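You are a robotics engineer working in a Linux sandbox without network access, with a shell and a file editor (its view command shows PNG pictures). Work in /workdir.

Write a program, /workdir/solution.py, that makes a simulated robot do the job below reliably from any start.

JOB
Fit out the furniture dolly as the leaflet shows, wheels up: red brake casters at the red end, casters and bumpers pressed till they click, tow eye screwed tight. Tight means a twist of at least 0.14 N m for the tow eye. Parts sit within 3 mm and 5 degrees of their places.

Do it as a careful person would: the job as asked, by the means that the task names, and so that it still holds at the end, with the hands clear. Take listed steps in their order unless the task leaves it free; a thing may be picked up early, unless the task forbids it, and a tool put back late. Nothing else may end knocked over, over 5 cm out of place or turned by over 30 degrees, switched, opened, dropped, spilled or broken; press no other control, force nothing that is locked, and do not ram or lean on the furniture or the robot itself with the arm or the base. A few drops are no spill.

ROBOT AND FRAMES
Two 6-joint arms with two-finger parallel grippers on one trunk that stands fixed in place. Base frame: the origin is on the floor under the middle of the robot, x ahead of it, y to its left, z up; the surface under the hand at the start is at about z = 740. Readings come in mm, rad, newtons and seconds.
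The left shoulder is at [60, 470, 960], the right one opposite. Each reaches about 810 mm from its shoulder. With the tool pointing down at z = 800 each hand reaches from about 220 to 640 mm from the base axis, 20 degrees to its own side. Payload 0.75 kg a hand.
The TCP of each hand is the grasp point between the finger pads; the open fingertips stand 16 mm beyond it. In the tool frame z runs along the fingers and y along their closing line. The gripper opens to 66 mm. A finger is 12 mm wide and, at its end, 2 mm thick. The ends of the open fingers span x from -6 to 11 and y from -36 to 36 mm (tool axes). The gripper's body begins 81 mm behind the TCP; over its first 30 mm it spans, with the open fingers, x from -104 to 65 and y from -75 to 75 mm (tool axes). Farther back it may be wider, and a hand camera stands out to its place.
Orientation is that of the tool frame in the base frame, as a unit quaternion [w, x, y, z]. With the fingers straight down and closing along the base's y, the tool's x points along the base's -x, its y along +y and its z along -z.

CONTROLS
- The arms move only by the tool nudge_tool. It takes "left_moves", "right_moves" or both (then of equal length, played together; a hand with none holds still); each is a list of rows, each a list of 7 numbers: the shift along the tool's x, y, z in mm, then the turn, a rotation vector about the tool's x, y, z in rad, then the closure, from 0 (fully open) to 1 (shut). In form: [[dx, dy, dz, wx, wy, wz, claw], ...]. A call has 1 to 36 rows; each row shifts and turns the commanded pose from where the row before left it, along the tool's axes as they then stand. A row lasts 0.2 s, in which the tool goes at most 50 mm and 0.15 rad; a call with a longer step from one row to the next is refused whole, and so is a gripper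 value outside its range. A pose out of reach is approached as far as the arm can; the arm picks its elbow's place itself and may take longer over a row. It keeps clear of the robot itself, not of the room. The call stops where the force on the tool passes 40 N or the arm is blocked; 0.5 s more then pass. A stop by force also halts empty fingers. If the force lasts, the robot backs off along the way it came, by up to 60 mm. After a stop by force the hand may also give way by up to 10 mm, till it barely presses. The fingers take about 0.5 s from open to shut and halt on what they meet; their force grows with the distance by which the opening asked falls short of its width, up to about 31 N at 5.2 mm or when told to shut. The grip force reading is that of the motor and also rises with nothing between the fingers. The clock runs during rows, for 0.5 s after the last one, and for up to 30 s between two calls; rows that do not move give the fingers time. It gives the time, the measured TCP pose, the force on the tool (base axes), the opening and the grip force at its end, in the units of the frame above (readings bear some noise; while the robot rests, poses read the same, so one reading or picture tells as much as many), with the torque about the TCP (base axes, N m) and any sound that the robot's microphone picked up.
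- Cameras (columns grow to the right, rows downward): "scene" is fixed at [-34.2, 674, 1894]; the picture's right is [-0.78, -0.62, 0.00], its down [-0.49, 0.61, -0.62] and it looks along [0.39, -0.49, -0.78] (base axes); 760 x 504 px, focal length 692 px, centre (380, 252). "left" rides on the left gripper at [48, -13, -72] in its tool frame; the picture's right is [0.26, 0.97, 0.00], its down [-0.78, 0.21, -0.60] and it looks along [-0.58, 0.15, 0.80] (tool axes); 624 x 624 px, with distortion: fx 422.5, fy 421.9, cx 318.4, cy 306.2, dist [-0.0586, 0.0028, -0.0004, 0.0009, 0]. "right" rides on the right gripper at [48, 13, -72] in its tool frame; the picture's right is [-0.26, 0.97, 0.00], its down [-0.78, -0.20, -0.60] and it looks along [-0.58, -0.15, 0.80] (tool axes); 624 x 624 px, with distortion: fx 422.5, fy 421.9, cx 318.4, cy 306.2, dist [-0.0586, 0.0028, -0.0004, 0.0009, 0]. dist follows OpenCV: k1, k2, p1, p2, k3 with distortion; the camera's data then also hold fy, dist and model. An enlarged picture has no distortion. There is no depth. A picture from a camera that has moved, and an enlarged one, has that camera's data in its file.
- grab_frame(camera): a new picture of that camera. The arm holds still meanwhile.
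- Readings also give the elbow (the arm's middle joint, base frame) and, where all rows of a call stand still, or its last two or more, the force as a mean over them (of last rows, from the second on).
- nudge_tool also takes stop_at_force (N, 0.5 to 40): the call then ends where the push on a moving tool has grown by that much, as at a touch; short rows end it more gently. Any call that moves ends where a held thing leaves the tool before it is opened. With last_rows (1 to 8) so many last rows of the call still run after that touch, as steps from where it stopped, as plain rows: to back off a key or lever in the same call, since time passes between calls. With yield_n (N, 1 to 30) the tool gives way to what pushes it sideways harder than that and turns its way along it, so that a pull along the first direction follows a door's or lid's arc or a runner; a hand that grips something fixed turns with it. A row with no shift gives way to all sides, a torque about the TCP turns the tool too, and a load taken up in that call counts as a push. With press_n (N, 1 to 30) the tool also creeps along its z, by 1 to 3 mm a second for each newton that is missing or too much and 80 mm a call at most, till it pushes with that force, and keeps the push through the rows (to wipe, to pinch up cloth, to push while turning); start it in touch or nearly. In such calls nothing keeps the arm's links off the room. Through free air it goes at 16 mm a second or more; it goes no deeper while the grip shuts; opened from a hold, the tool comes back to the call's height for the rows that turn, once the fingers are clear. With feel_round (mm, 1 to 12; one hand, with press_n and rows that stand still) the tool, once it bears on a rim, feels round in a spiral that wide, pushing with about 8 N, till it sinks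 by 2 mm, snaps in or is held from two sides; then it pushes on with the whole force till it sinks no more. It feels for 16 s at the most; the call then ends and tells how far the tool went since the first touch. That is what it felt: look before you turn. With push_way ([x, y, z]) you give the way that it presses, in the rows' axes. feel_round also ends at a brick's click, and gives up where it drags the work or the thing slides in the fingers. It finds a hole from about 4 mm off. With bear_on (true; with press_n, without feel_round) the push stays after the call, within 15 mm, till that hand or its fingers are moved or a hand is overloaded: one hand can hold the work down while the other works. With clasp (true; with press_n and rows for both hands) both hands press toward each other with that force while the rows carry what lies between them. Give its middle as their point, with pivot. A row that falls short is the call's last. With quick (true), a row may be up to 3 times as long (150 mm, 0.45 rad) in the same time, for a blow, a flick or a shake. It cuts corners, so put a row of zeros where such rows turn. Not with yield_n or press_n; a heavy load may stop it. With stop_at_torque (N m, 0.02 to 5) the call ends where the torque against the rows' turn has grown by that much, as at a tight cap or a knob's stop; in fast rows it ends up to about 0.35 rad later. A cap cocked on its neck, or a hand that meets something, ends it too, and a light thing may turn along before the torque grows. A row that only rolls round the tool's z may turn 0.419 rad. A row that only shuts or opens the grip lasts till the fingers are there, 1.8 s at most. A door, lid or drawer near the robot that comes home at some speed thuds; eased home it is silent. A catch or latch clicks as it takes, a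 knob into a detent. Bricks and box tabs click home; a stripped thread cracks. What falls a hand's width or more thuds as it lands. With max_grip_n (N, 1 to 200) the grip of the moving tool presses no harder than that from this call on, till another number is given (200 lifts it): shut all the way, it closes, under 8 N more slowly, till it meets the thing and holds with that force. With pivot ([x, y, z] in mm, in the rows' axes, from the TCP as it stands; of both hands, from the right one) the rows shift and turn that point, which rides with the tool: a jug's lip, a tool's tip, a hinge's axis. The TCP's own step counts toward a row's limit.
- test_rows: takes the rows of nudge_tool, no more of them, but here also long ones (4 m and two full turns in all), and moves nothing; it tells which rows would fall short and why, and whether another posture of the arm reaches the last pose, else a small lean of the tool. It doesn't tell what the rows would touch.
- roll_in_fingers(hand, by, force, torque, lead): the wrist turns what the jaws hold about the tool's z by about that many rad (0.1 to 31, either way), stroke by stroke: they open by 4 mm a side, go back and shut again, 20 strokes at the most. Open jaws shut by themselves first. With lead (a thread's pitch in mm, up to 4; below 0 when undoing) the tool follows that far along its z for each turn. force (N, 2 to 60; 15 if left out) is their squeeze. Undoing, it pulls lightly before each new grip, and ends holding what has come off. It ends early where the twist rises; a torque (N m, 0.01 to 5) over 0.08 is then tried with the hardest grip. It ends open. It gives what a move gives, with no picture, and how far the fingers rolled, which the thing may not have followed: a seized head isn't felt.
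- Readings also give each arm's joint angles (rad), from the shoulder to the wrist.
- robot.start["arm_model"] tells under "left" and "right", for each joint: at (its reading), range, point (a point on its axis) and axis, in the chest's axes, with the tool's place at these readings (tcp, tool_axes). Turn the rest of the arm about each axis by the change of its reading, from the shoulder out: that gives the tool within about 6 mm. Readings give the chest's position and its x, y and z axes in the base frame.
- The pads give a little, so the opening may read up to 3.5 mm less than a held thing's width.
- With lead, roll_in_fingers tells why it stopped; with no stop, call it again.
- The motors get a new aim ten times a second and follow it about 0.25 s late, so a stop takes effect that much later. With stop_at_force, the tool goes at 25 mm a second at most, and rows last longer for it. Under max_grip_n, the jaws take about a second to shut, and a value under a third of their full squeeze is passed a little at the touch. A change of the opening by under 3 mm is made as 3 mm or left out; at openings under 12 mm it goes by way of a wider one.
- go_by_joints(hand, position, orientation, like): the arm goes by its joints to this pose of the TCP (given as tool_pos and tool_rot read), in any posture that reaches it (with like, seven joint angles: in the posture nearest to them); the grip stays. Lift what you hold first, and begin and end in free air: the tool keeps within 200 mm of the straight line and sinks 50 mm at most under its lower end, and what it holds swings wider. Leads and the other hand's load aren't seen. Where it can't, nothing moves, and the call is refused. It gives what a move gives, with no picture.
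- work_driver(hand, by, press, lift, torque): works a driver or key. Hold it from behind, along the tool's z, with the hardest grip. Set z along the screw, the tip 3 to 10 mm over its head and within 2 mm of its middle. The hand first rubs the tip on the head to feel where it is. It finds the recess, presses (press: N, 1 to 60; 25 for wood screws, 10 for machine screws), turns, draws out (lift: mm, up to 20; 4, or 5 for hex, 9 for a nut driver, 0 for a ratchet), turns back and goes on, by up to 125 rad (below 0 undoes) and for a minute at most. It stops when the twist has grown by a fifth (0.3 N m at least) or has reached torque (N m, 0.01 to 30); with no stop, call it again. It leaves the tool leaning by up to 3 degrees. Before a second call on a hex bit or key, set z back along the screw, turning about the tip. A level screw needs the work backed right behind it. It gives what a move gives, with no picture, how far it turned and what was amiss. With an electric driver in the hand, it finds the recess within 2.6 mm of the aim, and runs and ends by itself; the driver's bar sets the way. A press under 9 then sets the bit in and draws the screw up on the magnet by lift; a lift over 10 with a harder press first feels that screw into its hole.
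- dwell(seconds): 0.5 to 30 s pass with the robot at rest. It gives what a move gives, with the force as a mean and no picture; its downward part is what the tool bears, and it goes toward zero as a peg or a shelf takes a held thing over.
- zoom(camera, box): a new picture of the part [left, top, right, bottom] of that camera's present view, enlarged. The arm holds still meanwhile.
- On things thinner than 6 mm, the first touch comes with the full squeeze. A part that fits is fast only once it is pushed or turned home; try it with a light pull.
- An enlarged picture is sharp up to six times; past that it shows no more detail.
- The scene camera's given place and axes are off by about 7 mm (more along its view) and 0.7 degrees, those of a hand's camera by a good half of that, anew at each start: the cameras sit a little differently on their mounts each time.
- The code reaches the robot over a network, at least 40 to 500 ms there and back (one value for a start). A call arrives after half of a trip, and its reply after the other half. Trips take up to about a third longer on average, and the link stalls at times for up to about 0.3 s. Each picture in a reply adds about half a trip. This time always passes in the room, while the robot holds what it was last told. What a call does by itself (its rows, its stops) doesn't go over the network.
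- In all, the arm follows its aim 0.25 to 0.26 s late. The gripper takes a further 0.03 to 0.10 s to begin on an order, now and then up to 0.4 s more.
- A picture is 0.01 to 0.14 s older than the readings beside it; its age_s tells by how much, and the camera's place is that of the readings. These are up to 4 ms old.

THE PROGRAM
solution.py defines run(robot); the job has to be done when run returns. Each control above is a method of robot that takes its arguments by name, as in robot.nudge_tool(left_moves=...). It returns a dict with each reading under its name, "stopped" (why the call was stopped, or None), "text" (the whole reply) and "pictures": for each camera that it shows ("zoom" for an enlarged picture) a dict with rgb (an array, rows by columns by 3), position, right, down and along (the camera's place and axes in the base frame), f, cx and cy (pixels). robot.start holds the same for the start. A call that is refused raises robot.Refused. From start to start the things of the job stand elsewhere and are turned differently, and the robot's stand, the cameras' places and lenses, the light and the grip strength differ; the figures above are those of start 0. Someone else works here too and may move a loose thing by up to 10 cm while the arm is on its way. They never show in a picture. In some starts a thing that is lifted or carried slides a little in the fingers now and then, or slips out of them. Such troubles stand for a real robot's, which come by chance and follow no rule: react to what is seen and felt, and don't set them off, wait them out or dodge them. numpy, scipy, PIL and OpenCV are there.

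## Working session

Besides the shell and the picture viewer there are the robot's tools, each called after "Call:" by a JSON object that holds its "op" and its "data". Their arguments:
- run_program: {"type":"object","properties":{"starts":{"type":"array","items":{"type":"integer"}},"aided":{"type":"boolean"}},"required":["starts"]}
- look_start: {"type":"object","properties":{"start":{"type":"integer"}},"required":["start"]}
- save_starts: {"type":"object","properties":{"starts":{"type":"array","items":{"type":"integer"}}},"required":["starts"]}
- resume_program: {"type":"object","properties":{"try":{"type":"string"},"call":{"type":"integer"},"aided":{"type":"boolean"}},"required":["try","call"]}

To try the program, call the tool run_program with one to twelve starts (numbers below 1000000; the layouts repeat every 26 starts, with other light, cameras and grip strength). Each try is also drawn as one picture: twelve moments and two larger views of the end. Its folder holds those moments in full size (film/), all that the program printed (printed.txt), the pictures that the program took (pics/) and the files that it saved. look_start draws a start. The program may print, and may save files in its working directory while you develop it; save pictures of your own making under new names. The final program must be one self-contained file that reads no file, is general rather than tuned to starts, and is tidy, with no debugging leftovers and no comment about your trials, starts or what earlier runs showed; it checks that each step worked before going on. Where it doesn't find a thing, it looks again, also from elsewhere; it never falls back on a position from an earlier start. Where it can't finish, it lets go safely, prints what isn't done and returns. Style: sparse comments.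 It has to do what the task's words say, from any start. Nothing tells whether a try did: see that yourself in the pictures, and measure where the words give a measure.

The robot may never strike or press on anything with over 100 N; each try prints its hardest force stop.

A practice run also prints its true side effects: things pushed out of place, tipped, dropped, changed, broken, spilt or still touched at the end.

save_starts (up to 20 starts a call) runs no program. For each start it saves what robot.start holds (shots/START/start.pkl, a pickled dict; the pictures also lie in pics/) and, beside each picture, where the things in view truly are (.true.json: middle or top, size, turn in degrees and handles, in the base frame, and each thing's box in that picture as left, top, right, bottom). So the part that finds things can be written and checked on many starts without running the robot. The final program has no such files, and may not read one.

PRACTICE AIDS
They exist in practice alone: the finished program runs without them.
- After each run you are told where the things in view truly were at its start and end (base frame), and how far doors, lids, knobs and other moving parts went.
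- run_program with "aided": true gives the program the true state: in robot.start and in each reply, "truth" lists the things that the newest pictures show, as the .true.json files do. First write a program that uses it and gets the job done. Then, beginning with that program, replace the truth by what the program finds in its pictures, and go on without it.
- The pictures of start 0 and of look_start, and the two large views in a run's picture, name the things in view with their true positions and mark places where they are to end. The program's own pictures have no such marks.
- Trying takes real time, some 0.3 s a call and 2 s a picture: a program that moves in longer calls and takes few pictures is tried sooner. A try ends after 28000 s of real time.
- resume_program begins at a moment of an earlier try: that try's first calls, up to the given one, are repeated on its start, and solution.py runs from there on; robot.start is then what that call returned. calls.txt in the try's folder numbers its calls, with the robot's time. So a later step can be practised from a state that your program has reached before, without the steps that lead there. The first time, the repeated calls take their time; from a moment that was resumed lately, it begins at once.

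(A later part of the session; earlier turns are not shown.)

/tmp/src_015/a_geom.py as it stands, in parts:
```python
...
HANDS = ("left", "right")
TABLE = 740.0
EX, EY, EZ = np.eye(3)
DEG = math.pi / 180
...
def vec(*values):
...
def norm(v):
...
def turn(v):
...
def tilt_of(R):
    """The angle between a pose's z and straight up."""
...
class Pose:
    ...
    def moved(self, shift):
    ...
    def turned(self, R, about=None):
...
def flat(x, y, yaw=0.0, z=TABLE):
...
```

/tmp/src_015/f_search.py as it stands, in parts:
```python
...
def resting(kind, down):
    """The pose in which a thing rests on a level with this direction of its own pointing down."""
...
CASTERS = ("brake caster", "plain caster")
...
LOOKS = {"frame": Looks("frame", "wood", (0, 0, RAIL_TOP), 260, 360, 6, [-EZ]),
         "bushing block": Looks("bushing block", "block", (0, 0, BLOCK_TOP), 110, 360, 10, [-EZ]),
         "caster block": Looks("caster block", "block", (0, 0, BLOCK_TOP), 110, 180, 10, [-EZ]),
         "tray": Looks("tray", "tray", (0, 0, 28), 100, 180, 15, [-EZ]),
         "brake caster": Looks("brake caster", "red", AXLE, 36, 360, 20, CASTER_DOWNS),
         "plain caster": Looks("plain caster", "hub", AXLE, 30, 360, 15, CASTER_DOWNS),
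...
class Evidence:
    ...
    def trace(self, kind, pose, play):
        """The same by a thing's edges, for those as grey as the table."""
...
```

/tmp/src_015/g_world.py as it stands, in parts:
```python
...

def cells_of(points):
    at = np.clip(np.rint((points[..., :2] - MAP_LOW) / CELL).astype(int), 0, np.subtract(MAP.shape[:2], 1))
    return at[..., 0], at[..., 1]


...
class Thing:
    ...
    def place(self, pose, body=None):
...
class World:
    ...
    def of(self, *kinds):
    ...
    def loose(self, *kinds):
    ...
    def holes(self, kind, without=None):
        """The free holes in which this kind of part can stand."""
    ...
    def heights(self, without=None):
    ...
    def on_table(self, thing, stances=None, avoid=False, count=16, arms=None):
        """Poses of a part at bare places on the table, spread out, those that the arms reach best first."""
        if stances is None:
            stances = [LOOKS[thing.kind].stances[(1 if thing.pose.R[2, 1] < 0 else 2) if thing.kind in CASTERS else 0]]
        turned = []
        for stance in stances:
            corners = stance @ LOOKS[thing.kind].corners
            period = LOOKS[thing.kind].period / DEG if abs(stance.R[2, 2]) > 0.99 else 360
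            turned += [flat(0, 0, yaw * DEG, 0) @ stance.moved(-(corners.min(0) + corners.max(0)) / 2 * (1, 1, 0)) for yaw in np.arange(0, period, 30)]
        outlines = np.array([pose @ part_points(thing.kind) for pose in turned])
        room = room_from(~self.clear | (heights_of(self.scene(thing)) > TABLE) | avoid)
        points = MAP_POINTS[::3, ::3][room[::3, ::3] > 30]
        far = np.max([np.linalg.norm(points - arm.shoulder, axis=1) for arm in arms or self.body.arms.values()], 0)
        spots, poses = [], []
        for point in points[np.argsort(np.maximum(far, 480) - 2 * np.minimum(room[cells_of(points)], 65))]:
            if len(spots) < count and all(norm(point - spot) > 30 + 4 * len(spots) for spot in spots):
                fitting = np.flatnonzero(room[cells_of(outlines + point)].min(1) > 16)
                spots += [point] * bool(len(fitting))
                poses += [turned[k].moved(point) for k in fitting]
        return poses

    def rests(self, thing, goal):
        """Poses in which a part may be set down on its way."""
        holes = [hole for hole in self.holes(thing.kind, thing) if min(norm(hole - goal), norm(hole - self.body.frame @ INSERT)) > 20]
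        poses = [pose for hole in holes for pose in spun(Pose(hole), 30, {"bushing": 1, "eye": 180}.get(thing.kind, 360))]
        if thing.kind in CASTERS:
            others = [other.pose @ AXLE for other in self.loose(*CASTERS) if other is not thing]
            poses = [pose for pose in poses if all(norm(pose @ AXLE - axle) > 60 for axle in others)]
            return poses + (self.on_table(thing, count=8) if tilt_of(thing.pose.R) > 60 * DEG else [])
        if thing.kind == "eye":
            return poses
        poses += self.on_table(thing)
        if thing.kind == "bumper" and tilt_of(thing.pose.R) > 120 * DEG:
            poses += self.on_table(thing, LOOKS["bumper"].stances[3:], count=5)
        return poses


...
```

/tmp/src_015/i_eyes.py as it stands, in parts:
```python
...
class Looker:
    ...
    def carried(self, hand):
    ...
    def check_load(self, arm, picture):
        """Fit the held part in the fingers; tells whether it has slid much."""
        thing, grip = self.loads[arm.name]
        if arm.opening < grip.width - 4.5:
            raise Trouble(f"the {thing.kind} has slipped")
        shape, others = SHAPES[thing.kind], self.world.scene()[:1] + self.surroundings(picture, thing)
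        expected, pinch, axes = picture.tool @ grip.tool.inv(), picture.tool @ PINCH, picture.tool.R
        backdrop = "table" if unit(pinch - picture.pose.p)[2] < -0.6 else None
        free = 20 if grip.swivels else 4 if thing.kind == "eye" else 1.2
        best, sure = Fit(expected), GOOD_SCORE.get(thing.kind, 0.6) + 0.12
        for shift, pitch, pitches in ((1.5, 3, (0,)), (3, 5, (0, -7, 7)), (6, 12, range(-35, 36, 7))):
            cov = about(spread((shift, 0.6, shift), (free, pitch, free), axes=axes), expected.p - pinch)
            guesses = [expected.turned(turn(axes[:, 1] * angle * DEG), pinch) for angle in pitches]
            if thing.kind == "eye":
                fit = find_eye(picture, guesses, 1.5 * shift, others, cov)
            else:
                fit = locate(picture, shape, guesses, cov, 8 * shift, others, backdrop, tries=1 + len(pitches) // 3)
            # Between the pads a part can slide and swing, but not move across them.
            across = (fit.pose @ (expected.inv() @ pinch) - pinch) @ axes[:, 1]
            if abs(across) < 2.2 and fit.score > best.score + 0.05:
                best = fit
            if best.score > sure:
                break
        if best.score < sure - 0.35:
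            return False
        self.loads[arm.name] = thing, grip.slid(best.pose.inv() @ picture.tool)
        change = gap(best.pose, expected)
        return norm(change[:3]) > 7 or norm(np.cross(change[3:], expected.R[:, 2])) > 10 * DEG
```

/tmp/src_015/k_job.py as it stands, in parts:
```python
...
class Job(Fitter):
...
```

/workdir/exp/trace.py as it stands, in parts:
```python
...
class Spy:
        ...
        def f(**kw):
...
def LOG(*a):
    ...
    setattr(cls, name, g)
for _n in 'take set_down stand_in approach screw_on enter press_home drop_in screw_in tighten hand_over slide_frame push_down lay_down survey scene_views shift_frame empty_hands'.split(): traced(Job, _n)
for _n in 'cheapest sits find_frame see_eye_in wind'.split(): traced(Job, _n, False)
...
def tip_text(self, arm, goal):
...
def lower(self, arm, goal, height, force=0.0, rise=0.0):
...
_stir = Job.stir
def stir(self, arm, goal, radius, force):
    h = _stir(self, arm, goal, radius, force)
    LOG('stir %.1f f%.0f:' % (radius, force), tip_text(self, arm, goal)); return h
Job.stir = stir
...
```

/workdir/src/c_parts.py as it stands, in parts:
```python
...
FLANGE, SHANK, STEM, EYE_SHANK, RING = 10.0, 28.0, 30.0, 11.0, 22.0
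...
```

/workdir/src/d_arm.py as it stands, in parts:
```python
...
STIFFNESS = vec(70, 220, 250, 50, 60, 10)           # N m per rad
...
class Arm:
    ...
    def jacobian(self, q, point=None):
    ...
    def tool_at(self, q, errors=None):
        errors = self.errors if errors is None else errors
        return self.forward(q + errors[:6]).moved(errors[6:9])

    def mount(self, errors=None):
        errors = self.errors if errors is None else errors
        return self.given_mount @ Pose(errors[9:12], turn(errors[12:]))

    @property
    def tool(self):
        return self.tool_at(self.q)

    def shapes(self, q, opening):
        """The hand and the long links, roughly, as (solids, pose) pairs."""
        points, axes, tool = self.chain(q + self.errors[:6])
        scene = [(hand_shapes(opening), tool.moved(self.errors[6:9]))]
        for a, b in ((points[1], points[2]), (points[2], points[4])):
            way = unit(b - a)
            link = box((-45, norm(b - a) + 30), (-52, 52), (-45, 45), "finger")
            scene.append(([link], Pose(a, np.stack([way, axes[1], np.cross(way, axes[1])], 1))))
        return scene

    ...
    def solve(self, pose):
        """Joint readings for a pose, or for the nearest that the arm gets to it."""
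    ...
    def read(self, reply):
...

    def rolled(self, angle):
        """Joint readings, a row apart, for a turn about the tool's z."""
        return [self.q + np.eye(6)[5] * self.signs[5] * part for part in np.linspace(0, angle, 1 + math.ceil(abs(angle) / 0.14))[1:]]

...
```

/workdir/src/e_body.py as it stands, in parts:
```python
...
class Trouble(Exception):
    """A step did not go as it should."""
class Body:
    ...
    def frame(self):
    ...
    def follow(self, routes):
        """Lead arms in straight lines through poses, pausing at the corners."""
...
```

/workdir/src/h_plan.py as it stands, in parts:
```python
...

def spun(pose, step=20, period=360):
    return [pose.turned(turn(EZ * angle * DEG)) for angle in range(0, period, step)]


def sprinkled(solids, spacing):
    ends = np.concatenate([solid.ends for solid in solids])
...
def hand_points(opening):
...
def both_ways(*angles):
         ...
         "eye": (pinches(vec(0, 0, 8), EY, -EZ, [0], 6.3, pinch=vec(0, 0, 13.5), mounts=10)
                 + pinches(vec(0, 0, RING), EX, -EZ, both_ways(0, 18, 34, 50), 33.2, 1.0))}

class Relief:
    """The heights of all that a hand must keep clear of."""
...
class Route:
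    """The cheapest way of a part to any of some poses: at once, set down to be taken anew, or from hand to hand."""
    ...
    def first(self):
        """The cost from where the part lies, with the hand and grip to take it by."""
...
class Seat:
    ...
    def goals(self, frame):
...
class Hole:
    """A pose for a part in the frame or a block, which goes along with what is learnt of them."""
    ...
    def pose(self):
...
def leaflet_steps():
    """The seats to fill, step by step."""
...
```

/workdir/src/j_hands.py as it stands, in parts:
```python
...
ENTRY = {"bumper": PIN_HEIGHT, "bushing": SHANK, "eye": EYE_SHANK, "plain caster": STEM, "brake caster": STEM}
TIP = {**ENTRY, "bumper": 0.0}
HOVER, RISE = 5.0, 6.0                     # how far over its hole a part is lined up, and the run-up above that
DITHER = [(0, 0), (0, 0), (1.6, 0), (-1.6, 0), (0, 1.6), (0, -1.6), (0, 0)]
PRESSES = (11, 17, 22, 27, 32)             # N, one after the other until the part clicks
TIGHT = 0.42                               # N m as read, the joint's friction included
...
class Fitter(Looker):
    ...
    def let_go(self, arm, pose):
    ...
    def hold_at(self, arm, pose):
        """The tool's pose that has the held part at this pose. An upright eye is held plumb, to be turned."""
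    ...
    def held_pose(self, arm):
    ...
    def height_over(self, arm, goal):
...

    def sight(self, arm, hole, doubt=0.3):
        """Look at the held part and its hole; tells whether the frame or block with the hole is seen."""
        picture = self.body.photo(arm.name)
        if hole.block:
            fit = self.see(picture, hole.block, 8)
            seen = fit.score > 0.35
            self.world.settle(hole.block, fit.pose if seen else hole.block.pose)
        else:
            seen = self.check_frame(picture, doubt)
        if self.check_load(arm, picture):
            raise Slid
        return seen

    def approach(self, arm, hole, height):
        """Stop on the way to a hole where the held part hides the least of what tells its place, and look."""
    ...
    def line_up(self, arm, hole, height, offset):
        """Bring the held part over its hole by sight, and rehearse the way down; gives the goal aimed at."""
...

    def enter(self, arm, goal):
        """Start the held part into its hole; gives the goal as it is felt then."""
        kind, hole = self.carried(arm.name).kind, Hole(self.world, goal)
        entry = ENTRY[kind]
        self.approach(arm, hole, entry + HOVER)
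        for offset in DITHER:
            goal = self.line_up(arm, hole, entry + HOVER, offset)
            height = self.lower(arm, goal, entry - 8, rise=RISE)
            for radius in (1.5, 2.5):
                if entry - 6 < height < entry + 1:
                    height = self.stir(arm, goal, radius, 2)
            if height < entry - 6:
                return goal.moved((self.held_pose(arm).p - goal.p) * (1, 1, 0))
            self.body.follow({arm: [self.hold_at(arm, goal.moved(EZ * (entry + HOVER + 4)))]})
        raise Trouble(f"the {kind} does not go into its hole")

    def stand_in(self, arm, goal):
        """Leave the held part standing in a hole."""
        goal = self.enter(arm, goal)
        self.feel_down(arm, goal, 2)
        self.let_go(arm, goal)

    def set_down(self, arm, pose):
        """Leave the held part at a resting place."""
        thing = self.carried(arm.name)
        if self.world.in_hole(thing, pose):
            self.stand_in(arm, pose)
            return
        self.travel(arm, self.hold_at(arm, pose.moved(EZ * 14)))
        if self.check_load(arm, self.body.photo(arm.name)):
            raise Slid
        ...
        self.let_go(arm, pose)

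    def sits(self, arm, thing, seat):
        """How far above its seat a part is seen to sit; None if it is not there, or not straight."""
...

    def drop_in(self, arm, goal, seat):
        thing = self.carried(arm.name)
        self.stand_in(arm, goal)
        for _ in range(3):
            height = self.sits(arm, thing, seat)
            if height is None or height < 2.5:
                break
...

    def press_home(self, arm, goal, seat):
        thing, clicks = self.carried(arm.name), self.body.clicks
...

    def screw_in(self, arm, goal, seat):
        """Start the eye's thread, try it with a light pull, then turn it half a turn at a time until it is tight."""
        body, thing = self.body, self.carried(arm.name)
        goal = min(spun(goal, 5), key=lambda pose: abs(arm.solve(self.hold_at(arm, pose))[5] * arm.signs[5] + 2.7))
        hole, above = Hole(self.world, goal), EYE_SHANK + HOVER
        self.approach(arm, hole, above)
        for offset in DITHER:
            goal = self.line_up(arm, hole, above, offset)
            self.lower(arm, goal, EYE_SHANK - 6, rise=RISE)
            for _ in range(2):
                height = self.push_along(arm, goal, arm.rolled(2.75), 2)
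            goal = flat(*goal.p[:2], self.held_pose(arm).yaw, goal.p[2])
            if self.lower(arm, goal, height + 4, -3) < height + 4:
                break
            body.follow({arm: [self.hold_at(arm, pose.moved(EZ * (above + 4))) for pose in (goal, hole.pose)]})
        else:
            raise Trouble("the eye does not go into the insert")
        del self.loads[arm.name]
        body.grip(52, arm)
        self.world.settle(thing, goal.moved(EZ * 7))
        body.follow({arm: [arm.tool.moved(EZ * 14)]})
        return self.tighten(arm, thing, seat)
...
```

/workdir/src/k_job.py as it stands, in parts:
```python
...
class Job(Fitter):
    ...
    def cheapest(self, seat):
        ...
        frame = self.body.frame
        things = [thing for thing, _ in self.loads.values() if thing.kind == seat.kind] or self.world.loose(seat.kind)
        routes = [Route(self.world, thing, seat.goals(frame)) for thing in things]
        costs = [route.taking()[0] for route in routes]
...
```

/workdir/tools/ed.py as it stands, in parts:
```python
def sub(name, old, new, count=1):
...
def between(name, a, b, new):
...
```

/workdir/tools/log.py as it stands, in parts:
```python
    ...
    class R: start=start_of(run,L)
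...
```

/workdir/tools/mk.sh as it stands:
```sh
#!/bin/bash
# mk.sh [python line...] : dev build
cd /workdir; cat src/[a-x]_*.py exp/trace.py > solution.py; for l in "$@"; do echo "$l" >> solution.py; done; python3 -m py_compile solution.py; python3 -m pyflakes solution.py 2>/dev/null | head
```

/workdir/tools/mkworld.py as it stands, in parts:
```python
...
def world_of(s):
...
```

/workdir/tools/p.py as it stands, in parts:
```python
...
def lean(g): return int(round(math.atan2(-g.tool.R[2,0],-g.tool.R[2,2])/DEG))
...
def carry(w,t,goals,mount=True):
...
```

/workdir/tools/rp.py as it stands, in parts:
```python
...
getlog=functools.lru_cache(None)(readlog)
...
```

```bash
cd /workdir; cat > /tmp/e1.py <<'EOF'
exec(open('/workdir/tools/ed.py').read())
J='j_hands.py'
sub(J,'''DITHER = [(0, 0), (0, 0), (1.6, 0), (-1.6, 0), (0, 1.6), (0, -1.6), (0, 0)]
''','''DITHER = [(r * math.cos(a * DEG), r * math.sin(a * DEG)) for r, angles in ((0, (0, 0)), (1.6, (0, 180, 90, 270)), (0, (0,)),
                                                                           (3, (30, 210, 90, 270, 150, 330))) for a in angles]
''')
between(J,'    def stir(self','    def sight(self','''    def stir(self, arm, goal):
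        """Push lightly while the waist and the wrist lead the part's tip round a small circle."""
        tip = self.held_pose(arm) @ (-EZ * TIP[self.carried(arm.name).kind])
        steer = np.linalg.pinv(arm.jacobian(arm.q, tip)[:2] * (1, 0, 0, 1, 1, 0))
        circle = [2.2 * vec(math.cos(angle), math.sin(angle)) for angle in np.arange(12) * math.pi / 6]
        return self.push_along(arm, goal, [arm.q + steer @ shift for shift in [*circle, vec(0, 0)]], 2)

    def wriggle(self, arm, goal):
        """Turn the held part a little about its axis, where it is; gives the goal turned likewise."""
        thing, grip = self.loads[arm.name]
        held, angles = self.held_pose(arm), vec(-28, 28) * DEG
        cost = Relief(self.world.heights(thing)).cost(arm, [goal.turned(turn(EZ * angle)) for angle in angles], [grip], 0)
        turns = [turn(EZ * angle) for angle in np.linspace(0, angles[cost.argmin()], 9)[1:]]
        self.push_along(arm, goal, [arm.solve(self.hold_at(arm, held.turned(R))) for R in turns], 1.5)
        return goal.turned(turns[-1])

    def feel_down(self, arm, goal, height):
        """Lower the held part a little at a time, until it is at a height or rests on something; gives its height."""
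        at, stalls = self.height_over(arm, goal), 0
        while at > height + 1 and stalls < 2:
            step = min(arm.stride, at - height + 1)
            before, at = at, self.lower(arm, goal, at - step, 1.5 * stalls)
            stalls = 0 if before - at > 0.4 * step else stalls + 1
        return at

    def peck(self, arm, goal, rim, depth):
        """Come down on a hole's rim as rehearsed and feel on for some depth; gives the height."""
        self.lower(arm, goal, rim - 1 - arm.stride, rise=RISE)
        return self.feel_down(arm, goal, rim - depth)

''')
between(J,'    def enter(self','    def set_down(self','''    def enter(self, arm, goal):
        """Start the held part into its hole; gives the goal as it is felt then."""
        kind, hole = self.carried(arm.name).kind, Hole(self.world, goal)
        rim = ENTRY[kind]
        self.approach(arm, hole, rim + HOVER)
        for offset in DITHER:
            goal = self.line_up(arm, hole, rim + HOVER, offset)
            height = self.peck(arm, goal, rim, 12)
            if height > rim - (3 if kind == "bushing" else 9):
                self.stir(arm, goal)
                height = self.feel_down(arm, goal, rim - 12)
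            # A bushing that binds in its socket is eased in by a twist; pushing would wedge it.
            if kind == "bushing" and rim - 9 < height < rim - 1:
                goal = self.wriggle(arm, goal)
                height = self.feel_down(arm, goal, rim - 12)
            if height < rim - 9:
                return goal.moved((self.held_pose(arm).p - goal.p) * (1, 1, 0))
            self.body.follow({arm: [self.hold_at(arm, goal.moved(EZ * (rim + HOVER + 4)))]})
        raise Trouble(f"the {kind} does not go into its hole")

    def stand_in(self, arm, goal):
        """Leave the held part standing in a hole; tells whether it was felt to go all the way down."""
        goal = self.enter(arm, goal)
        if self.feel_down(arm, goal, 2) > 6 and self.carried(arm.name).kind == "bushing":
            goal = self.wriggle(arm, goal)
        height = self.feel_down(arm, goal, 2)
        self.let_go(arm, goal)
        return height < 6

''')
between(J,'    def drop_in(self','    def press_home(self','''    def drop_in(self, arm, goal, seat):
        thing = self.carried(arm.name)
        felt, height = self.stand_in(arm, goal), self.sits(arm, thing, seat)
        return felt if height is None else height < 3

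''')
between(J,'    def screw_in(self','        del self.loads[arm.name]\n        body.grip(52','''    def screw_in(self, arm, goal, seat):
        """Start the eye's thread, then turn it half a turn at a time until it is tight."""
        body, thing = self.body, self.carried(arm.name)
        goal = min(spun(goal, 5), key=lambda pose: abs(arm.solve(self.hold_at(arm, pose))[5] * arm.signs[5] + 2.7))
        hole, above = Hole(self.world, goal), EYE_SHANK + HOVER
        self.approach(arm, hole, above)
        # A touch on the rail beside the insert tells the height that the eye must sink below.
        goal = self.line_up(arm, hole, above, body.frame.R[:2, 0] * 12)
        rim = self.peck(arm, goal, EYE_SHANK, 9)
        for offset in DITHER:
            body.follow({arm: [self.hold_at(arm, pose.moved(EZ * (rim + HOVER + 4))) for pose in (goal, hole.pose)]})
            goal = self.line_up(arm, hole, rim + HOVER, offset)
            self.peck(arm, goal, rim, 5)
            for _ in range(2):
                height = self.push_along(arm, goal, arm.rolled(2.75), 2)
            goal = flat(*goal.p[:2], self.held_pose(arm).yaw, goal.p[2])
            if height < rim - 2.8:
                break
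        else:
            raise Trouble("the eye does not go into the insert")
''')
sub('d_arm.py','''    def rolled(self, angle):''','''    @property
    def stride(self):
        """How far the aim may be lowered at a time without pressing hard on what is met."""
        return np.clip(3.5 * np.sum(self.jacobian(self.q)[2] ** 2 / STIFFNESS) / 1000, 3, 6)

    def rolled(self, angle):''')
sub('i_eyes.py','''            raise Trouble(f"the {thing.kind} has slipped")
''','''            raise Trouble(f"the {thing.kind} has slipped")
        if thing.kind == "eye" and grip.mounts:
            return False                   # held by its faces, it shows too little of itself
''')
sub('k_job.py','''        things = [thing for thing, _ in self.loads.values() if thing.kind == seat.kind] or self.world.loose(seat.kind)
''','''        things = self.world.loose(seat.kind)
        begun = [thing for thing in things if norm((thing.pose.p - frame @ seat.point)[:2]) < 12]
        things = [thing for thing in things if thing in map(self.carried, HANDS)] or begun or things
''')
s=open('/workdir/exp/trace.py').read()
s=s.replace('slide_frame push_down lay_down','slide_frame wriggle lay_down')
s=s.replace('''def stir(self, arm, goal, radius, force):
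    h = _stir(self, arm, goal, radius, force)
    LOG('stir %.1f f%.0f:' % (radius, force), tip_text(self, arm, goal)); return h''','''def stir(self, arm, goal):
    h = _stir(self, arm, goal)
    LOG('stir:', tip_text(self, arm, goal)); return h
_push_along = Job.push_along
def push_along(self, arm, goal, path, force):
    q = arm.q; h = _push_along(self, arm, goal, path, force)
    if abs(q[5] - arm.q[5]) > .2: LOG('turned:', tip_text(self, arm, goal))
    return h
Job.push_along = push_along''')
open('/workdir/exp/trace.py','w').write(s)
EOF
python3 /tmp/e1.py; cat /tmp/mkworld.py; cat > /tmp/le.py <<'EOF'
exec(open('/workdir/tools/p.py').read().split('for s in map')[0])
rng=np.random.default_rng(1)
for s in (0,3,4,6,12):
    w=world_of(s); b=w.body; eye=w.of('eye')[0]; seat=leaflet_steps()[1][0]
    poses=w.on_table(eye)
    print(s,len(poses),[h.round() for h in w.holes('eye',eye)])
    for k in rng.choice(len(poses),5):
        eye.place(poses[k])
        r=Route(w,eye,seat.goals(b.frame)); c=r.first()
        print('  ',eye.pose.p.round(),'cost %.1f'%c[0],'pick',[r.relief.cost(a,[eye.pose],r.grips).min().round(1) for a in b.arms.values()],'rest',[r.resting[h].min(0).round(1) for h in HANDS][0],'goal',[r.direct[h].min().round(1) for h in HANDS])
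EOF
python3 /tmp/le.py
```

```text
# worlds from the truth, edges as found
exec(open('/workdir/tools/survey.py').read())
KIND={'dolly frame':'frame','caster bushing':'bushing','end bumper':'bumper','tow eye':'eye','scrap tray':'tray'}
def true_pose(t):
    kind=KIND.get(t['name'],t['name']); tilt=t.get('tilt') or 0; yaw=t['yaw']*DEG
    R=turn(EZ*yaw)
    if tilt>45 and kind in CASTERS: R=R@turn(EX*math.pi/2)
    elif tilt>45: R=R@turn(EY*tilt*DEG)
    c=vec(0,0,{'bumper':13,'bushing':-9,'eye':14.5,'tray':14,'bushing block':17,'caster block':17,'frame':20}.get(kind,10))
    if kind in CASTERS: c[0]=12 if 'brake' in kind else 2.5
    return kind,Pose(t['centre']-R@c,R)
def world_of(s):
    run=f'012_start{s}'; L=readlog(run); b=body_of(run,L); allT={}
    for _,_,d in L:
        for t in d.get('truth',[]): allT[(t['name'],tuple(np.round(np.array(t['centre'])/10)))]=t
    seen,front,left,clear,beyond=pickle.load(open(f'/tmp/world{s}.pkl','rb')); things=[]
    for t in allT.values():
        kind=KIND.get(t['name'],t['name'])
        if kind=='frame': b.reset_frame(true_pose(t)[1],1,1)
        elif kind in WANTED:
            P=true_pose(t)[1]
            for k,p,R in seen:
                if k==kind and (t.get('tilt') or 0)>45 and norm(p-P.p)<12: P=Pose(p,R)
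            if all(norm(P.p-o.pose.p)>15 for o in things): things.append(Thing(kind,P))
    w=World(b); w.things=things; w.front,w.left,w.clear,w.beyond=max(front,242),left,clear&(MAP[...,0]>242),beyond
    return w
0 169 [array([ 476., -266.,  774.]), array([534., -67., 781.]), array([579., 284., 774.])]
   [537.  11. 750.] cost inf pick [np.float64(inf), np.float64(inf)] rest [0.1 0.1 1.2 1.3 1.  1.  1.  1.  1.1 1.1 1.5 1.5 3.  2.8 inf inf] goal [np.float64(inf), np.float64(inf)]
   [340. 156. 750.] cost inf pick [np.float64(1.9), np.float64(inf)] rest [0.1 0.1 1.2 1.3 1.  1.  1.  1.  1.1 1.1 1.5 1.5 3.  2.8 inf inf] goal [np.float64(inf), np.float64(inf)]
   [ 360. -274.  750.] cost inf pick [np.float64(inf), np.float64(2.2)] rest [0.1 0.1 1.2 1.3 1.  1.  1.  1.  1.1 1.1 1.5 1.5 3.  2.8 inf inf] goal [np.float64(inf), np.float64(inf)]
   [ 383. -378.  750.] cost inf pick [np.float64(inf), np.float64(inf)] rest [0.1 0.1 1.2 1.3 1.  1.  1.  1.  1.1 1.1 1.5 1.5 3.  2.8 inf inf] goal [np.float64(inf), np.float64(inf)]
   [340.  12. 750.] cost inf pick [np.float64(inf), np.float64(inf)] rest [0.1 0.1 1.2 1.3 1.  1.  1.  1.  1.1 1.1 1.5 1.5 3.  2.8 inf inf] goal [np.float64(inf), np.float64(inf)]
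3 168 [array([468., 117., 781.]), array([600., 375., 774.])]
   [378.  22. 750.] cost inf pick [np.float64(inf), np.float64(inf)] rest [0.1 0.1 1.2 1.3 1.  1.  1.  1.  1.1 1.1 1.4 1.3 2.6 2.4 inf inf] goal [np.float64(0.5), np.float64(inf)]
   [ 348. -277.  750.] cost inf pick [np.float64(inf), np.float64(inf)] rest [0.1 0.1 1.2 1.3 1.  1.  1.  1.  1.1 1.1 1.4 1.3 2.6 2.4 inf inf] goal [np.float64(0.5), np.float64(inf)]
   [371. 282. 750.] cost inf pick [np.float64(inf), np.float64(inf)] rest [0.1 0.1 1.2 1.3 1.  1.  1.  1.  1.1 1.1 1.4 1.3 2.6 2.4 inf inf] goal [np.float64(0.5), np.float64(inf)]
   [349. -33. 750.] cost inf pick [np.float64(inf), np.float64(inf)] rest [0.1 0.1 1.2 1.3 1.  1.  1.  1.  1.1 1.1 1.4 1.3 2.6 2.4 inf inf] goal [np.float64(0.5), np.float64(inf)]
   [396.  76. 750.] cost inf pick [np.float64(inf), np.float64(inf)] rest [0.1 0.1 1.2 1.3 1.  1.  1.  1.  1.1 1.1 1.4 1.3 2.6 2.4 inf inf] goal [np.float64(0.5), np.float64(inf)]
4 182 [array([637.,  21., 781.]), array([551., 279., 774.])]
   [ 414. -275.  750.] cost inf pick [np.float64(inf), np.float64(inf)] rest [0.  0.  1.1 1.1 1.  1.  1.  1.  1.  1.  1.1 1.  1.3 1.3 2.6 2.4] goal [np.float64(inf), np.float64(inf)]
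   [405.  23. 750.] cost inf pick [np.float64(inf), np.float64(inf)] rest [0.  0.  1.1 1.1 1.  1.  1.  1.  1.  1.  1.1 1.  1.3 1.3 2.6 2.4] goal [np.float64(inf), np.float64(inf)]
   [376. -57. 750.] cost inf pick [np.float64(inf), np.float64(inf)] rest [0.  0.  1.1 1.1 1.  1.  1.  1.  1.  1.  1.1 1.  1.3 1.3 2.6 2.4] goal [np.float64(inf), np.float64(inf)]
   [ 462. -173.  750.] cost inf pick [np.float64(inf), np.float64(inf)] rest [0.  0.  1.1 1.1 1.  1.  1.  1.  1.  1.  1.1 1.  1.3 1.3 2.6 2.4] goal [np.float64(inf), np.float64(inf)]
   [294. -52. 750.] cost inf pick [np.float64(inf), np.float64(inf)] rest [0.  0.  1.1 1.1 1.  1.  1.  1.  1.  1.  1.1 1.  1.3 1.3 2.6 2.4] goal [np.float64(inf), np.float64(inf)]
6 158 [array([504., -22., 781.]), array([595., 385., 774.])]
   [ 339. -254.  750.] cost inf pick [np.float64(inf), np.float64(3.1)] rest [0.1 0.1 1.2 1.2 1.  1.  1.  1.  1.  1.  1.2 1.2 2.  1.9 inf inf] goal [np.float64(inf), np.float64(inf)]
   [536. 216. 750.] cost inf pick [np.float64(inf), np.float64(inf)] rest [0.1 0.1 1.2 1.2 1.  1.  1.  1.  1.  1.  1.2 1.2 2.  1.9 inf inf] goal [np.float64(inf), np.float64(inf)]
   [ 621. -113.  750.] cost inf pick [np.float64(inf), np.float64(inf)] rest [0.1 0.1 1.2 1.2 1.  1.  1.  1.  1.  1.  1.2 1.2 2.  1.9 inf inf] goal [np.float64(inf), np.float64(inf)]
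   [381. -74. 750.] cost inf pick [np.float64(inf), np.float64(6.6)] rest [0.1 0.1 1.2 1.2 1.  1.  1.  1.  1.  1.  1.2 1.2 2.  1.9 inf inf] goal [np.float64(inf), np.float64(inf)]
   [345. -83. 750.] cost inf pick [np.float64(inf), np.float64(4.6)] rest [0.1 0.1 1.2 1.2 1.  1.  1.  1.  1.  1.  1.2 1.2 2.  1.9 inf inf] goal [np.float64(inf), np.float64(inf)]Traceback (most recent call last):
  File "/tmp/le.py", line 4, in <module>
    w=world_of(s); b=w.body; eye=w.of('eye')[0]; seat=leaflet_steps()[1][0]
  File "<string>", line 13, in world_of
  File "<string>", line 3, in readlog
FileNotFoundError: [Errno 2] No such file or directory: '/workdir/runs/012_start12/log.pkl'
```

```bash
cd /workdir; cat > /tmp/e2.py <<'EOF'
exec(open('/workdir/tools/ed.py').read())
sub('h_plan.py','both_ways(0, 18, 34, 50), 33.2, 1.0))}','both_ways(0, 25, 42, 54, 66, 80, 100), 33.2, 1.0))}')
sub('g_world.py','''            return poses + (self.on_table(thing, count=8) if tilt_of(thing.pose.R) > 60 * DEG else [])
        if thing.kind == "eye":
            return poses
''','''        if thing.kind in (*CASTERS, "eye"):
            return poses + (self.on_table(thing, count=10) if tilt_of(thing.pose.R) > 60 * DEG else [])
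''')
EOF
python3 /tmp/e2.py; cat > /tmp/le.py <<'EOF'
exec(open('/workdir/tools/p.py').read().split('for s in map')[0])
rng=np.random.default_rng(1)
for s in (1,2,3,7):
    w=world_of(s); b=w.body; eye=w.of('eye')[0]; seat=leaflet_steps()[1][0]; p0=eye.pose
    poses=w.on_table(eye)
    print(s,len(poses),[h.round() for h in w.holes('eye',eye)])
    for k in rng.choice(len(poses),6):
        eye.place(poses[k])
        r=Route(w,eye,seat.goals(b.frame)); c=r.first()
        print('  ',eye.pose.p.round(),'cost %.1f'%c[0],'goal',[float(r.direct[h].min().round(1)) for h in HANDS], carry(w,eye,seat.goals(b.frame)))
EOF
python3 /tmp/le.py
```

```text
1 154 [array([495., -80., 781.]), array([541., 287., 774.])]
   [ 318. -191.  750.] cost inf goal [inf, 2.2] STUCK
   [ 294. -205.  750.] cost inf goal [inf, 2.2] STUCK
   [ 529. -165.  750.] cost inf goal [inf, 2.2] STUCK
   [ 605. -141.  750.] cost inf goal [inf, 2.2] STUCK
   [272. -24. 750.] cost inf goal [inf, 2.2] STUCK
   [302. -81. 750.] cost inf goal [inf, 2.2] STUCK
2 144 [array([ 491., -218.,  774.]), array([ 498., -288.,  774.]), array([418., 168., 781.]), array([545., 285., 774.])]
   [621.  76. 750.] cost inf goal [0.4, inf] STUCK
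   [ 294. -380.  750.] cost inf goal [0.4, inf] STUCK
   [420.  74. 750.] cost inf goal [0.4, inf] STUCK
   [443. -60. 750.] cost inf goal [0.4, inf] STUCK
   [609.  97. 750.] cost inf goal [0.4, inf] STUCK
   [ 299. -204.  750.] cost inf goal [0.4, inf] STUCK
3 168 [array([468., 117., 781.]), array([600., 375., 774.])]
   [328. -45. 750.] cost inf goal [0.5, inf] STUCK
   [ 353. -282.  750.] cost inf goal [0.5, inf] STUCK
   [335. -33. 750.] cost inf goal [0.5, inf] STUCK
   [372. 187. 750.] cost inf goal [0.5, inf] STUCK
   [570.  97. 750.] cost inf goal [0.5, inf] STUCK
   [ 339. -196.  750.] cost inf goal [0.5, inf] STUCK
7 147 [array([ 528., -133.,  774.]), array([ 454., -209.,  774.]), array([ 533., -203.,  774.]), array([531., 121., 781.]), array([558., 317., 774.])]
   [306. -50. 750.] cost inf goal [2.4, inf] STUCK
   [318.   7. 750.] cost inf goal [2.4, inf] STUCK
   [ 295. -267.  750.] cost inf goal [2.4, inf] STUCK
   [579.  29. 750.] cost inf goal [2.4, inf] STUCK
   [ 295. -291.  750.] cost inf goal [2.4, inf] STUCK
   [ 353. -114.  750.] cost inf goal [2.4, inf] STUCK
```

```bash
cd /workdir; cat > /tmp/le2.py <<'EOF'
exec(open('/workdir/tools/p.py').read().split('for s in map')[0])
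np.set_printoptions(precision=1,suppress=True,linewidth=200)
s=3
w=world_of(s); b=w.body; eye=w.of('eye')[0]; seat=leaflet_steps()[1][0]; p0=eye.pose
poses=w.on_table(eye); eye.place(poses[5])
r=Route(w,eye,seat.goals(b.frame)); c=r.first()
print([lean(g) for g in r.grips]); print([round(math.acos(-g.tool.R[2,2])/DEG) for g in r.grips])
up=np.array([tilt_of(p.R)<.3 for p in r.rests]); print(up.sum(),len(up))
for h in HANDS: print(h,'\nhole',r.resting[h][up].min(0),'\ntable',r.resting[h][~up].min(0),'\ntogo',r.to_go[h])
for g in r.grips[2:]:
    t=eye.pose@g.tool; print(round(math.acos(-g.tool.R[2,2])/DEG), 'tool tilt %.0f'%(math.acos(-t.R[2,2])/DEG),[ round(float((t@p)[:,2].min()-TABLE),1) for p in hand_points(g.gape)],end='; ')
EOF
python3 /tmp/le2.py; grep -h "tow eye" -r runs/017_start4/printed.txt | head -3; python3 - <<'EOF'
exec(open('/workdir/tools/rp.py').read())
for run in ('017_start4','017_start6','017_start3'):
    L=getlog(run); print([ (t['centre'],t.get('tilt'),t['size']) for c,k,d in L for t in d.get('truth',[]) if t['name']=='tow eye'][-1])
EOF
```

```text
[0, 0, 100, -100, 80, -80, 66, -66, 54, -54, 42, -42, 25, -25, 0, 0, -25, 25, -42, 42, -54, 54, -66, 66, -80, 80, -100, 100]
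[0, 0, 100, 100, 80, 80, 66, 66, 54, 54, 42, 42, 25, 25, 0, 0, 25, 25, 42, 42, 54, 54, 66, 66, 80, 80, 100, 100]
6 110
left 
hole [0.1 0.1 inf inf inf inf 2.6 inf 1.3 1.4 1.1 1.1 1.  1.  1.1 1.1 1.8 1.6 inf inf inf inf inf inf inf inf inf inf] 
table [inf inf inf inf inf inf inf inf inf inf inf inf inf inf inf inf inf inf inf inf 1.3 inf 1.1 1.1 1.  1.  1.  1. ] 
togo [0.5 0.5 inf inf inf inf 6.2 inf 4.9 4.9 4.7 4.7 4.6 4.6 4.6 4.6 5.3 5.2 inf inf inf inf inf inf inf inf inf inf]
right 
hole [inf inf inf inf inf inf inf inf inf inf inf inf inf inf inf inf inf inf inf inf inf inf inf inf inf inf inf inf] 
table [inf inf inf inf inf inf inf inf inf inf inf inf inf inf inf inf inf inf inf inf 1.2 inf 1.1 1.1 1.  1.  1.  1. ] 
togo [inf inf inf inf inf inf inf inf inf inf inf inf inf inf inf inf inf inf inf inf inf inf inf inf inf inf inf inf]
100 tool tilt 160 [-45.5, -219.1]; 100 tool tilt 160 [-44.4, -217.1]; 80 tool tilt 180 [-40.6, -219.7]; 80 tool tilt 180 [-40.6, -219.7]; 66 tool tilt 166 [-43.9, -220.4]; 66 tool tilt 166 [-44.7, -221.9]; 54 tool tilt 154 [-44.3, -210.2]; 54 tool tilt 154 [-45.8, -212.9]; 42 tool tilt 142 [-42.6, -190.6]; 42 tool tilt 142 [-44.6, -194.3]; 25 tool tilt 125 [-36.4, -148.3]; 25 tool tilt 125 [-39.0, -167.4]; 0 tool tilt 100 [-20.8, -73.2]; 0 tool tilt 100 [-23.9, -124.3]; 25 tool tilt 75 [-0.0, -32.9]; 25 tool tilt 75 [-3.1, -70.5]; 42 tool tilt 58 [-0.7, -4.7]; 42 tool tilt 58 [-0.0, -30.9]; 54 tool tilt 46 [-0.8, 16.0]; 54 tool tilt 46 [-0.3, -0.8]; 66 tool tilt 34 [-0.6, 34.0]; 66 tool tilt 34 [-0.2, 29.6]; 80 tool tilt 20 [-0.0, 43.7]; 80 tool tilt 20 [0.3, 41.7]; 100 tool tilt 0 [1.5, 53.3]; 100 tool tilt 0 [1.5, 53.4]; Not done: the bumper at the plain end; the bumper at the red end; the tow eye; a bushing at the plain end; a bushing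 at the plain end; a bushing at the red end; a bushing at the red end; a plain caster at the plain end; a plain caster at the plain end; a brake caster at the red end; a brake caster at the red end
([533.0, 256.0, 782.0], 101, [38.0, 20.0, 51.0])
([614.0, 404.0, 778.0], 90, [38.0, 20.0, 51.0])
([348.0, 203.0, 748.0], 101, [38.0, 20.0, 51.0])
```

```bash
cd /workdir; cat > /tmp/e3.py <<'EOF'
exec(open('/workdir/tools/ed.py').read())
sub('g_world.py','''spun(Pose(hole), 30, {"bushing": 1, "eye": 180}.get(thing.kind, 360))]''','''spun(Pose(hole), 30)]''')
sub('g_world.py','''            period = LOOKS[thing.kind].period / DEG if abs(stance.R[2, 2]) > 0.99 else 360
            turned += [flat(0, 0, yaw * DEG, 0) @ stance.moved(-(corners.min(0) + corners.max(0)) / 2 * (1, 1, 0)) for yaw in np.arange(0, period, 30)]
''','''            turned += [spin @ stance.moved(-(corners.min(0) + corners.max(0)) / 2 * (1, 1, 0)) for spin in spun(Pose(), 30)]
''')
sub('h_plan.py','''def spun(pose, step=20, period=360):
    return [pose.turned(turn(EZ * angle * DEG)) for angle in range(0, period, step)]


''','')
sub('g_world.py','''def cells_of(points):''','''def spun(pose, step=20, period=360):
    return [pose.turned(turn(EZ * angle * DEG)) for angle in range(0, period, step)]


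def cells_of(points):''')
EOF
python3 /tmp/e3.py; time python3 /tmp/le.py; cat > /tmp/le3.py <<'EOF'
exec(open('/workdir/tools/p.py').read().split('for s in map')[0])
rng=np.random.default_rng(1)
for s in (1,3,7):
  for kind,si in (('bushing',2),('bumper',0),('plain caster',3)):
    w=world_of(s); b=w.body; t=w.of(kind)[0]; seat=leaflet_steps()[si][0]
    for st in LOOKS[kind].stances[1:]:
      poses=w.on_table(t,[st]); out=[]
      for k in rng.choice(len(poses),3):
        t.place(poses[k]); t0=time.time()
        c=Route(w,t,seat.goals(b.frame)).first(); dt=time.time()-t0
        out.append('%.1f(%.1fs) %s'%(c[0],dt,carry(w,t,seat.goals(b.frame))))
      print(s,kind,st.R[2].round(1),out,flush=True)
EOF
time python3 /tmp/le3.py
```

```text
1 154 [array([495., -80., 781.]), array([541., 287., 774.])]
   [ 318. -191.  750.] cost inf goal [inf, 2.2] STUCK
   [ 294. -205.  750.] cost inf goal [inf, 2.2] STUCK
   [ 529. -165.  750.] cost inf goal [inf, 2.2] STUCK
   [ 605. -141.  750.] cost inf goal [inf, 2.2] STUCK
   [272. -24. 750.] cost inf goal [inf, 2.2] STUCK
   [302. -81. 750.] cost inf goal [inf, 2.2] STUCK
2 144 [array([ 491., -218.,  774.]), array([ 498., -288.,  774.]), array([418., 168., 781.]), array([545., 285., 774.])]
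   [621.  76. 750.] cost inf goal [0.4, inf] STUCK
   [ 294. -380.  750.] cost 12.2 goal [0.4, inf] R80>(285,-155,10)L66>(545,285,34)L0
   [420.  74. 750.] cost 13.4 goal [0.4, inf] L100>(319,252,10)L66>(545,285,34)L0
   [443. -60. 750.] cost 12.4 goal [0.4, inf] R-80>(285,-155,10)L66>(545,285,34)L0
   [609.  97. 750.] cost inf goal [0.4, inf] STUCK
   [ 299. -204.  750.] cost 12.6 goal [0.4, inf] R100>(285,-155,10)L66>(545,285,34)L0
3 168 [array([468., 117., 781.]), array([600., 375., 774.])]
   [328. -45. 750.] cost 11.4 goal [0.5, inf] R-100>(353,-51,10)L-54>(599,375,34)L0
   [ 353. -282.  750.] cost 11.3 goal [0.5, inf] R80>(373,0,10)L-54>(599,375,34)L0
   [335. -33. 750.] cost 11.4 goal [0.5, inf] R100>(353,-51,10)L-54>(599,375,34)L0
   [372. 187. 750.] cost 12.0 goal [0.5, inf] L100>(373,0,10)L-54>(599,375,34)L0
   [570.  97. 750.] cost inf goal [0.5, inf] STUCK
   [ 339. -196.  750.] cost 11.4 goal [0.5, inf] R100>(353,-51,10)L-54>(599,375,34)L0
7 147 [array([ 528., -133.,  774.]), array([ 454., -209.,  774.]), array([ 533., -203.,  774.]), array([531., 121., 781.]), array([558., 317., 774.])]
   [306. -50. 750.] cost 10.0 goal [2.4, inf] L66>(557,317,34)L0
   [318.   7. 750.] cost 8.5 goal [2.4, inf] L66>(557,317,34)L0
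   [ 295. -267.  750.] cost 12.9 goal [2.4, inf] R-100>(319,0,10)L-54>(557,317,34)L0
   [579.  29. 750.] cost inf goal [2.4, inf] STUCK
   [ 295. -291.  750.] cost 12.8 goal [2.4, inf] R80>(319,0,10)L-54>(557,317,34)L0
   [ 353. -114.  750.] cost 14.9 goal [2.4, inf] R-100>(319,0,10)L-54>(557,317,34)L0
1 bushing [-1.   0.   0.2] ['0.8(0.1s) R42', '1.5(0.0s) R42', 'inf(0.5s) STUCK']
1 bushing [ 0.  0. -1.] ['inf(0.4s) STUCK', 'inf(0.4s) STUCK', 'inf(0.4s) STUCK']
1 bumper [ 0.  0. -1.] ['6.3(0.1s) R-135>(299,-87,40)R38', '6.9(0.1s) R-135>(299,-87,40)R38', 'inf(0.1s) STUCK']
1 bumper [-1.  0.  0.] ['inf(0.1s) STUCK', 'inf(0.1s) STUCK', 'inf(0.1s) STUCK']
1 bumper [ 0. -1.  0.] ['0.6(0.0s) R38', '0.5(0.0s) R38', 'inf(0.1s) STUCK']
1 plain caster [-0. -1. -0.] ['5.6(1.7s) R105=L28', 'inf(0.4s) STUCK', '14.2(0.4s) R70>(295,-277,16)R105=L28']
1 plain caster [-0.  1. -0.] ['5.5(0.4s) R-105=L28', '5.9(0.4s) R-105=L28', '5.5(0.4s) R-105=L28']
3 bushing [-1.   0.   0.2] ['inf(0.4s) STUCK', '5.8(0.5s) R-52>(483,-7,41)L30', '3.5(0.4s) R52>(342,-45,28)L30']
3 bushing [ 0.  0. -1.] ['inf(0.4s) STUCK', 'inf(0.4s) STUCK', 'inf(0.4s) STUCK']
3 bumper [ 0.  0. -1.] ['8.0(0.1s) R-135>(360,-12,40)L38', 'inf(0.1s) STUCK', 'inf(0.1s) STUCK']
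3 bumper [-1.  0.  0.] ['inf(0.0s) STUCK', 'inf(0.0s) STUCK', 'inf(0.0s) STUCK']
3 bumper [ 0. -1.  0.] ['inf(0.0s) STUCK', '1.5(0.0s) L38', '1.8(0.0s) L38']
3 plain caster [-0. -1. -0.] ['5.5(0.4s) R-105=L28', '7.7(0.4s) R-90=L15', '9.5(0.4s) L-105>(340,11,16)R105=L28']
3 plain caster [-0.  1. -0.] ['7.5(0.3s) R-90=L15', '6.4(0.4s) R-90=L15', '5.3(0.4s) R105=L15']
7 bushing [-1.   0.   0.2] ['5.7(0.5s) R52>(306,-81,28)L42', '1.6(0.0s) L42', '3.8(0.5s) L42']
7 bushing [ 0.  0. -1.] ['inf(0.4s) STUCK', 'inf(0.4s) STUCK', 'inf(0.4s) STUCK']
7 bumper [ 0.  0. -1.] ['inf(0.1s) STUCK', 'inf(0.1s) STUCK', 'inf(0.1s) STUCK']
7 bumper [-1.  0.  0.] ['inf(0.1s) STUCK', 'inf(0.1s) STUCK', 'inf(0.1s) STUCK']
7 bumper [ 0. -1.  0.] ['inf(0.1s) STUCK', 'inf(0.1s) STUCK', 'inf(0.1s) STUCK']
7 plain caster [-0. -1. -0.] ['6.2(0.4s) R105=L38', '6.2(0.4s) R105=L38', '6.2(0.4s) R105=L38']
7 plain caster [-0.  1. -0.] ['10.1(0.4s) L105>(295,25,16)R105=L38', '6.1(0.4s) R105=L38', '6.1(0.4s) R105=L38']
real	0m3.892s
user	0m7.292s
sys	0m0.100s

real	0m43.311s
user	1m19.079s
sys	0m3.332s
```

```bash
cd /workdir; tools/mk.sh; cp -r src /tmp/src_018
df -h /workdir | tail -1; free -m | head -2
```

```text
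/dev/vda        252G  6.0G   76G   8% /
               total        used        free      shared  buff/cache   available
Mem:            3984         383        3484          13         354        3601
```

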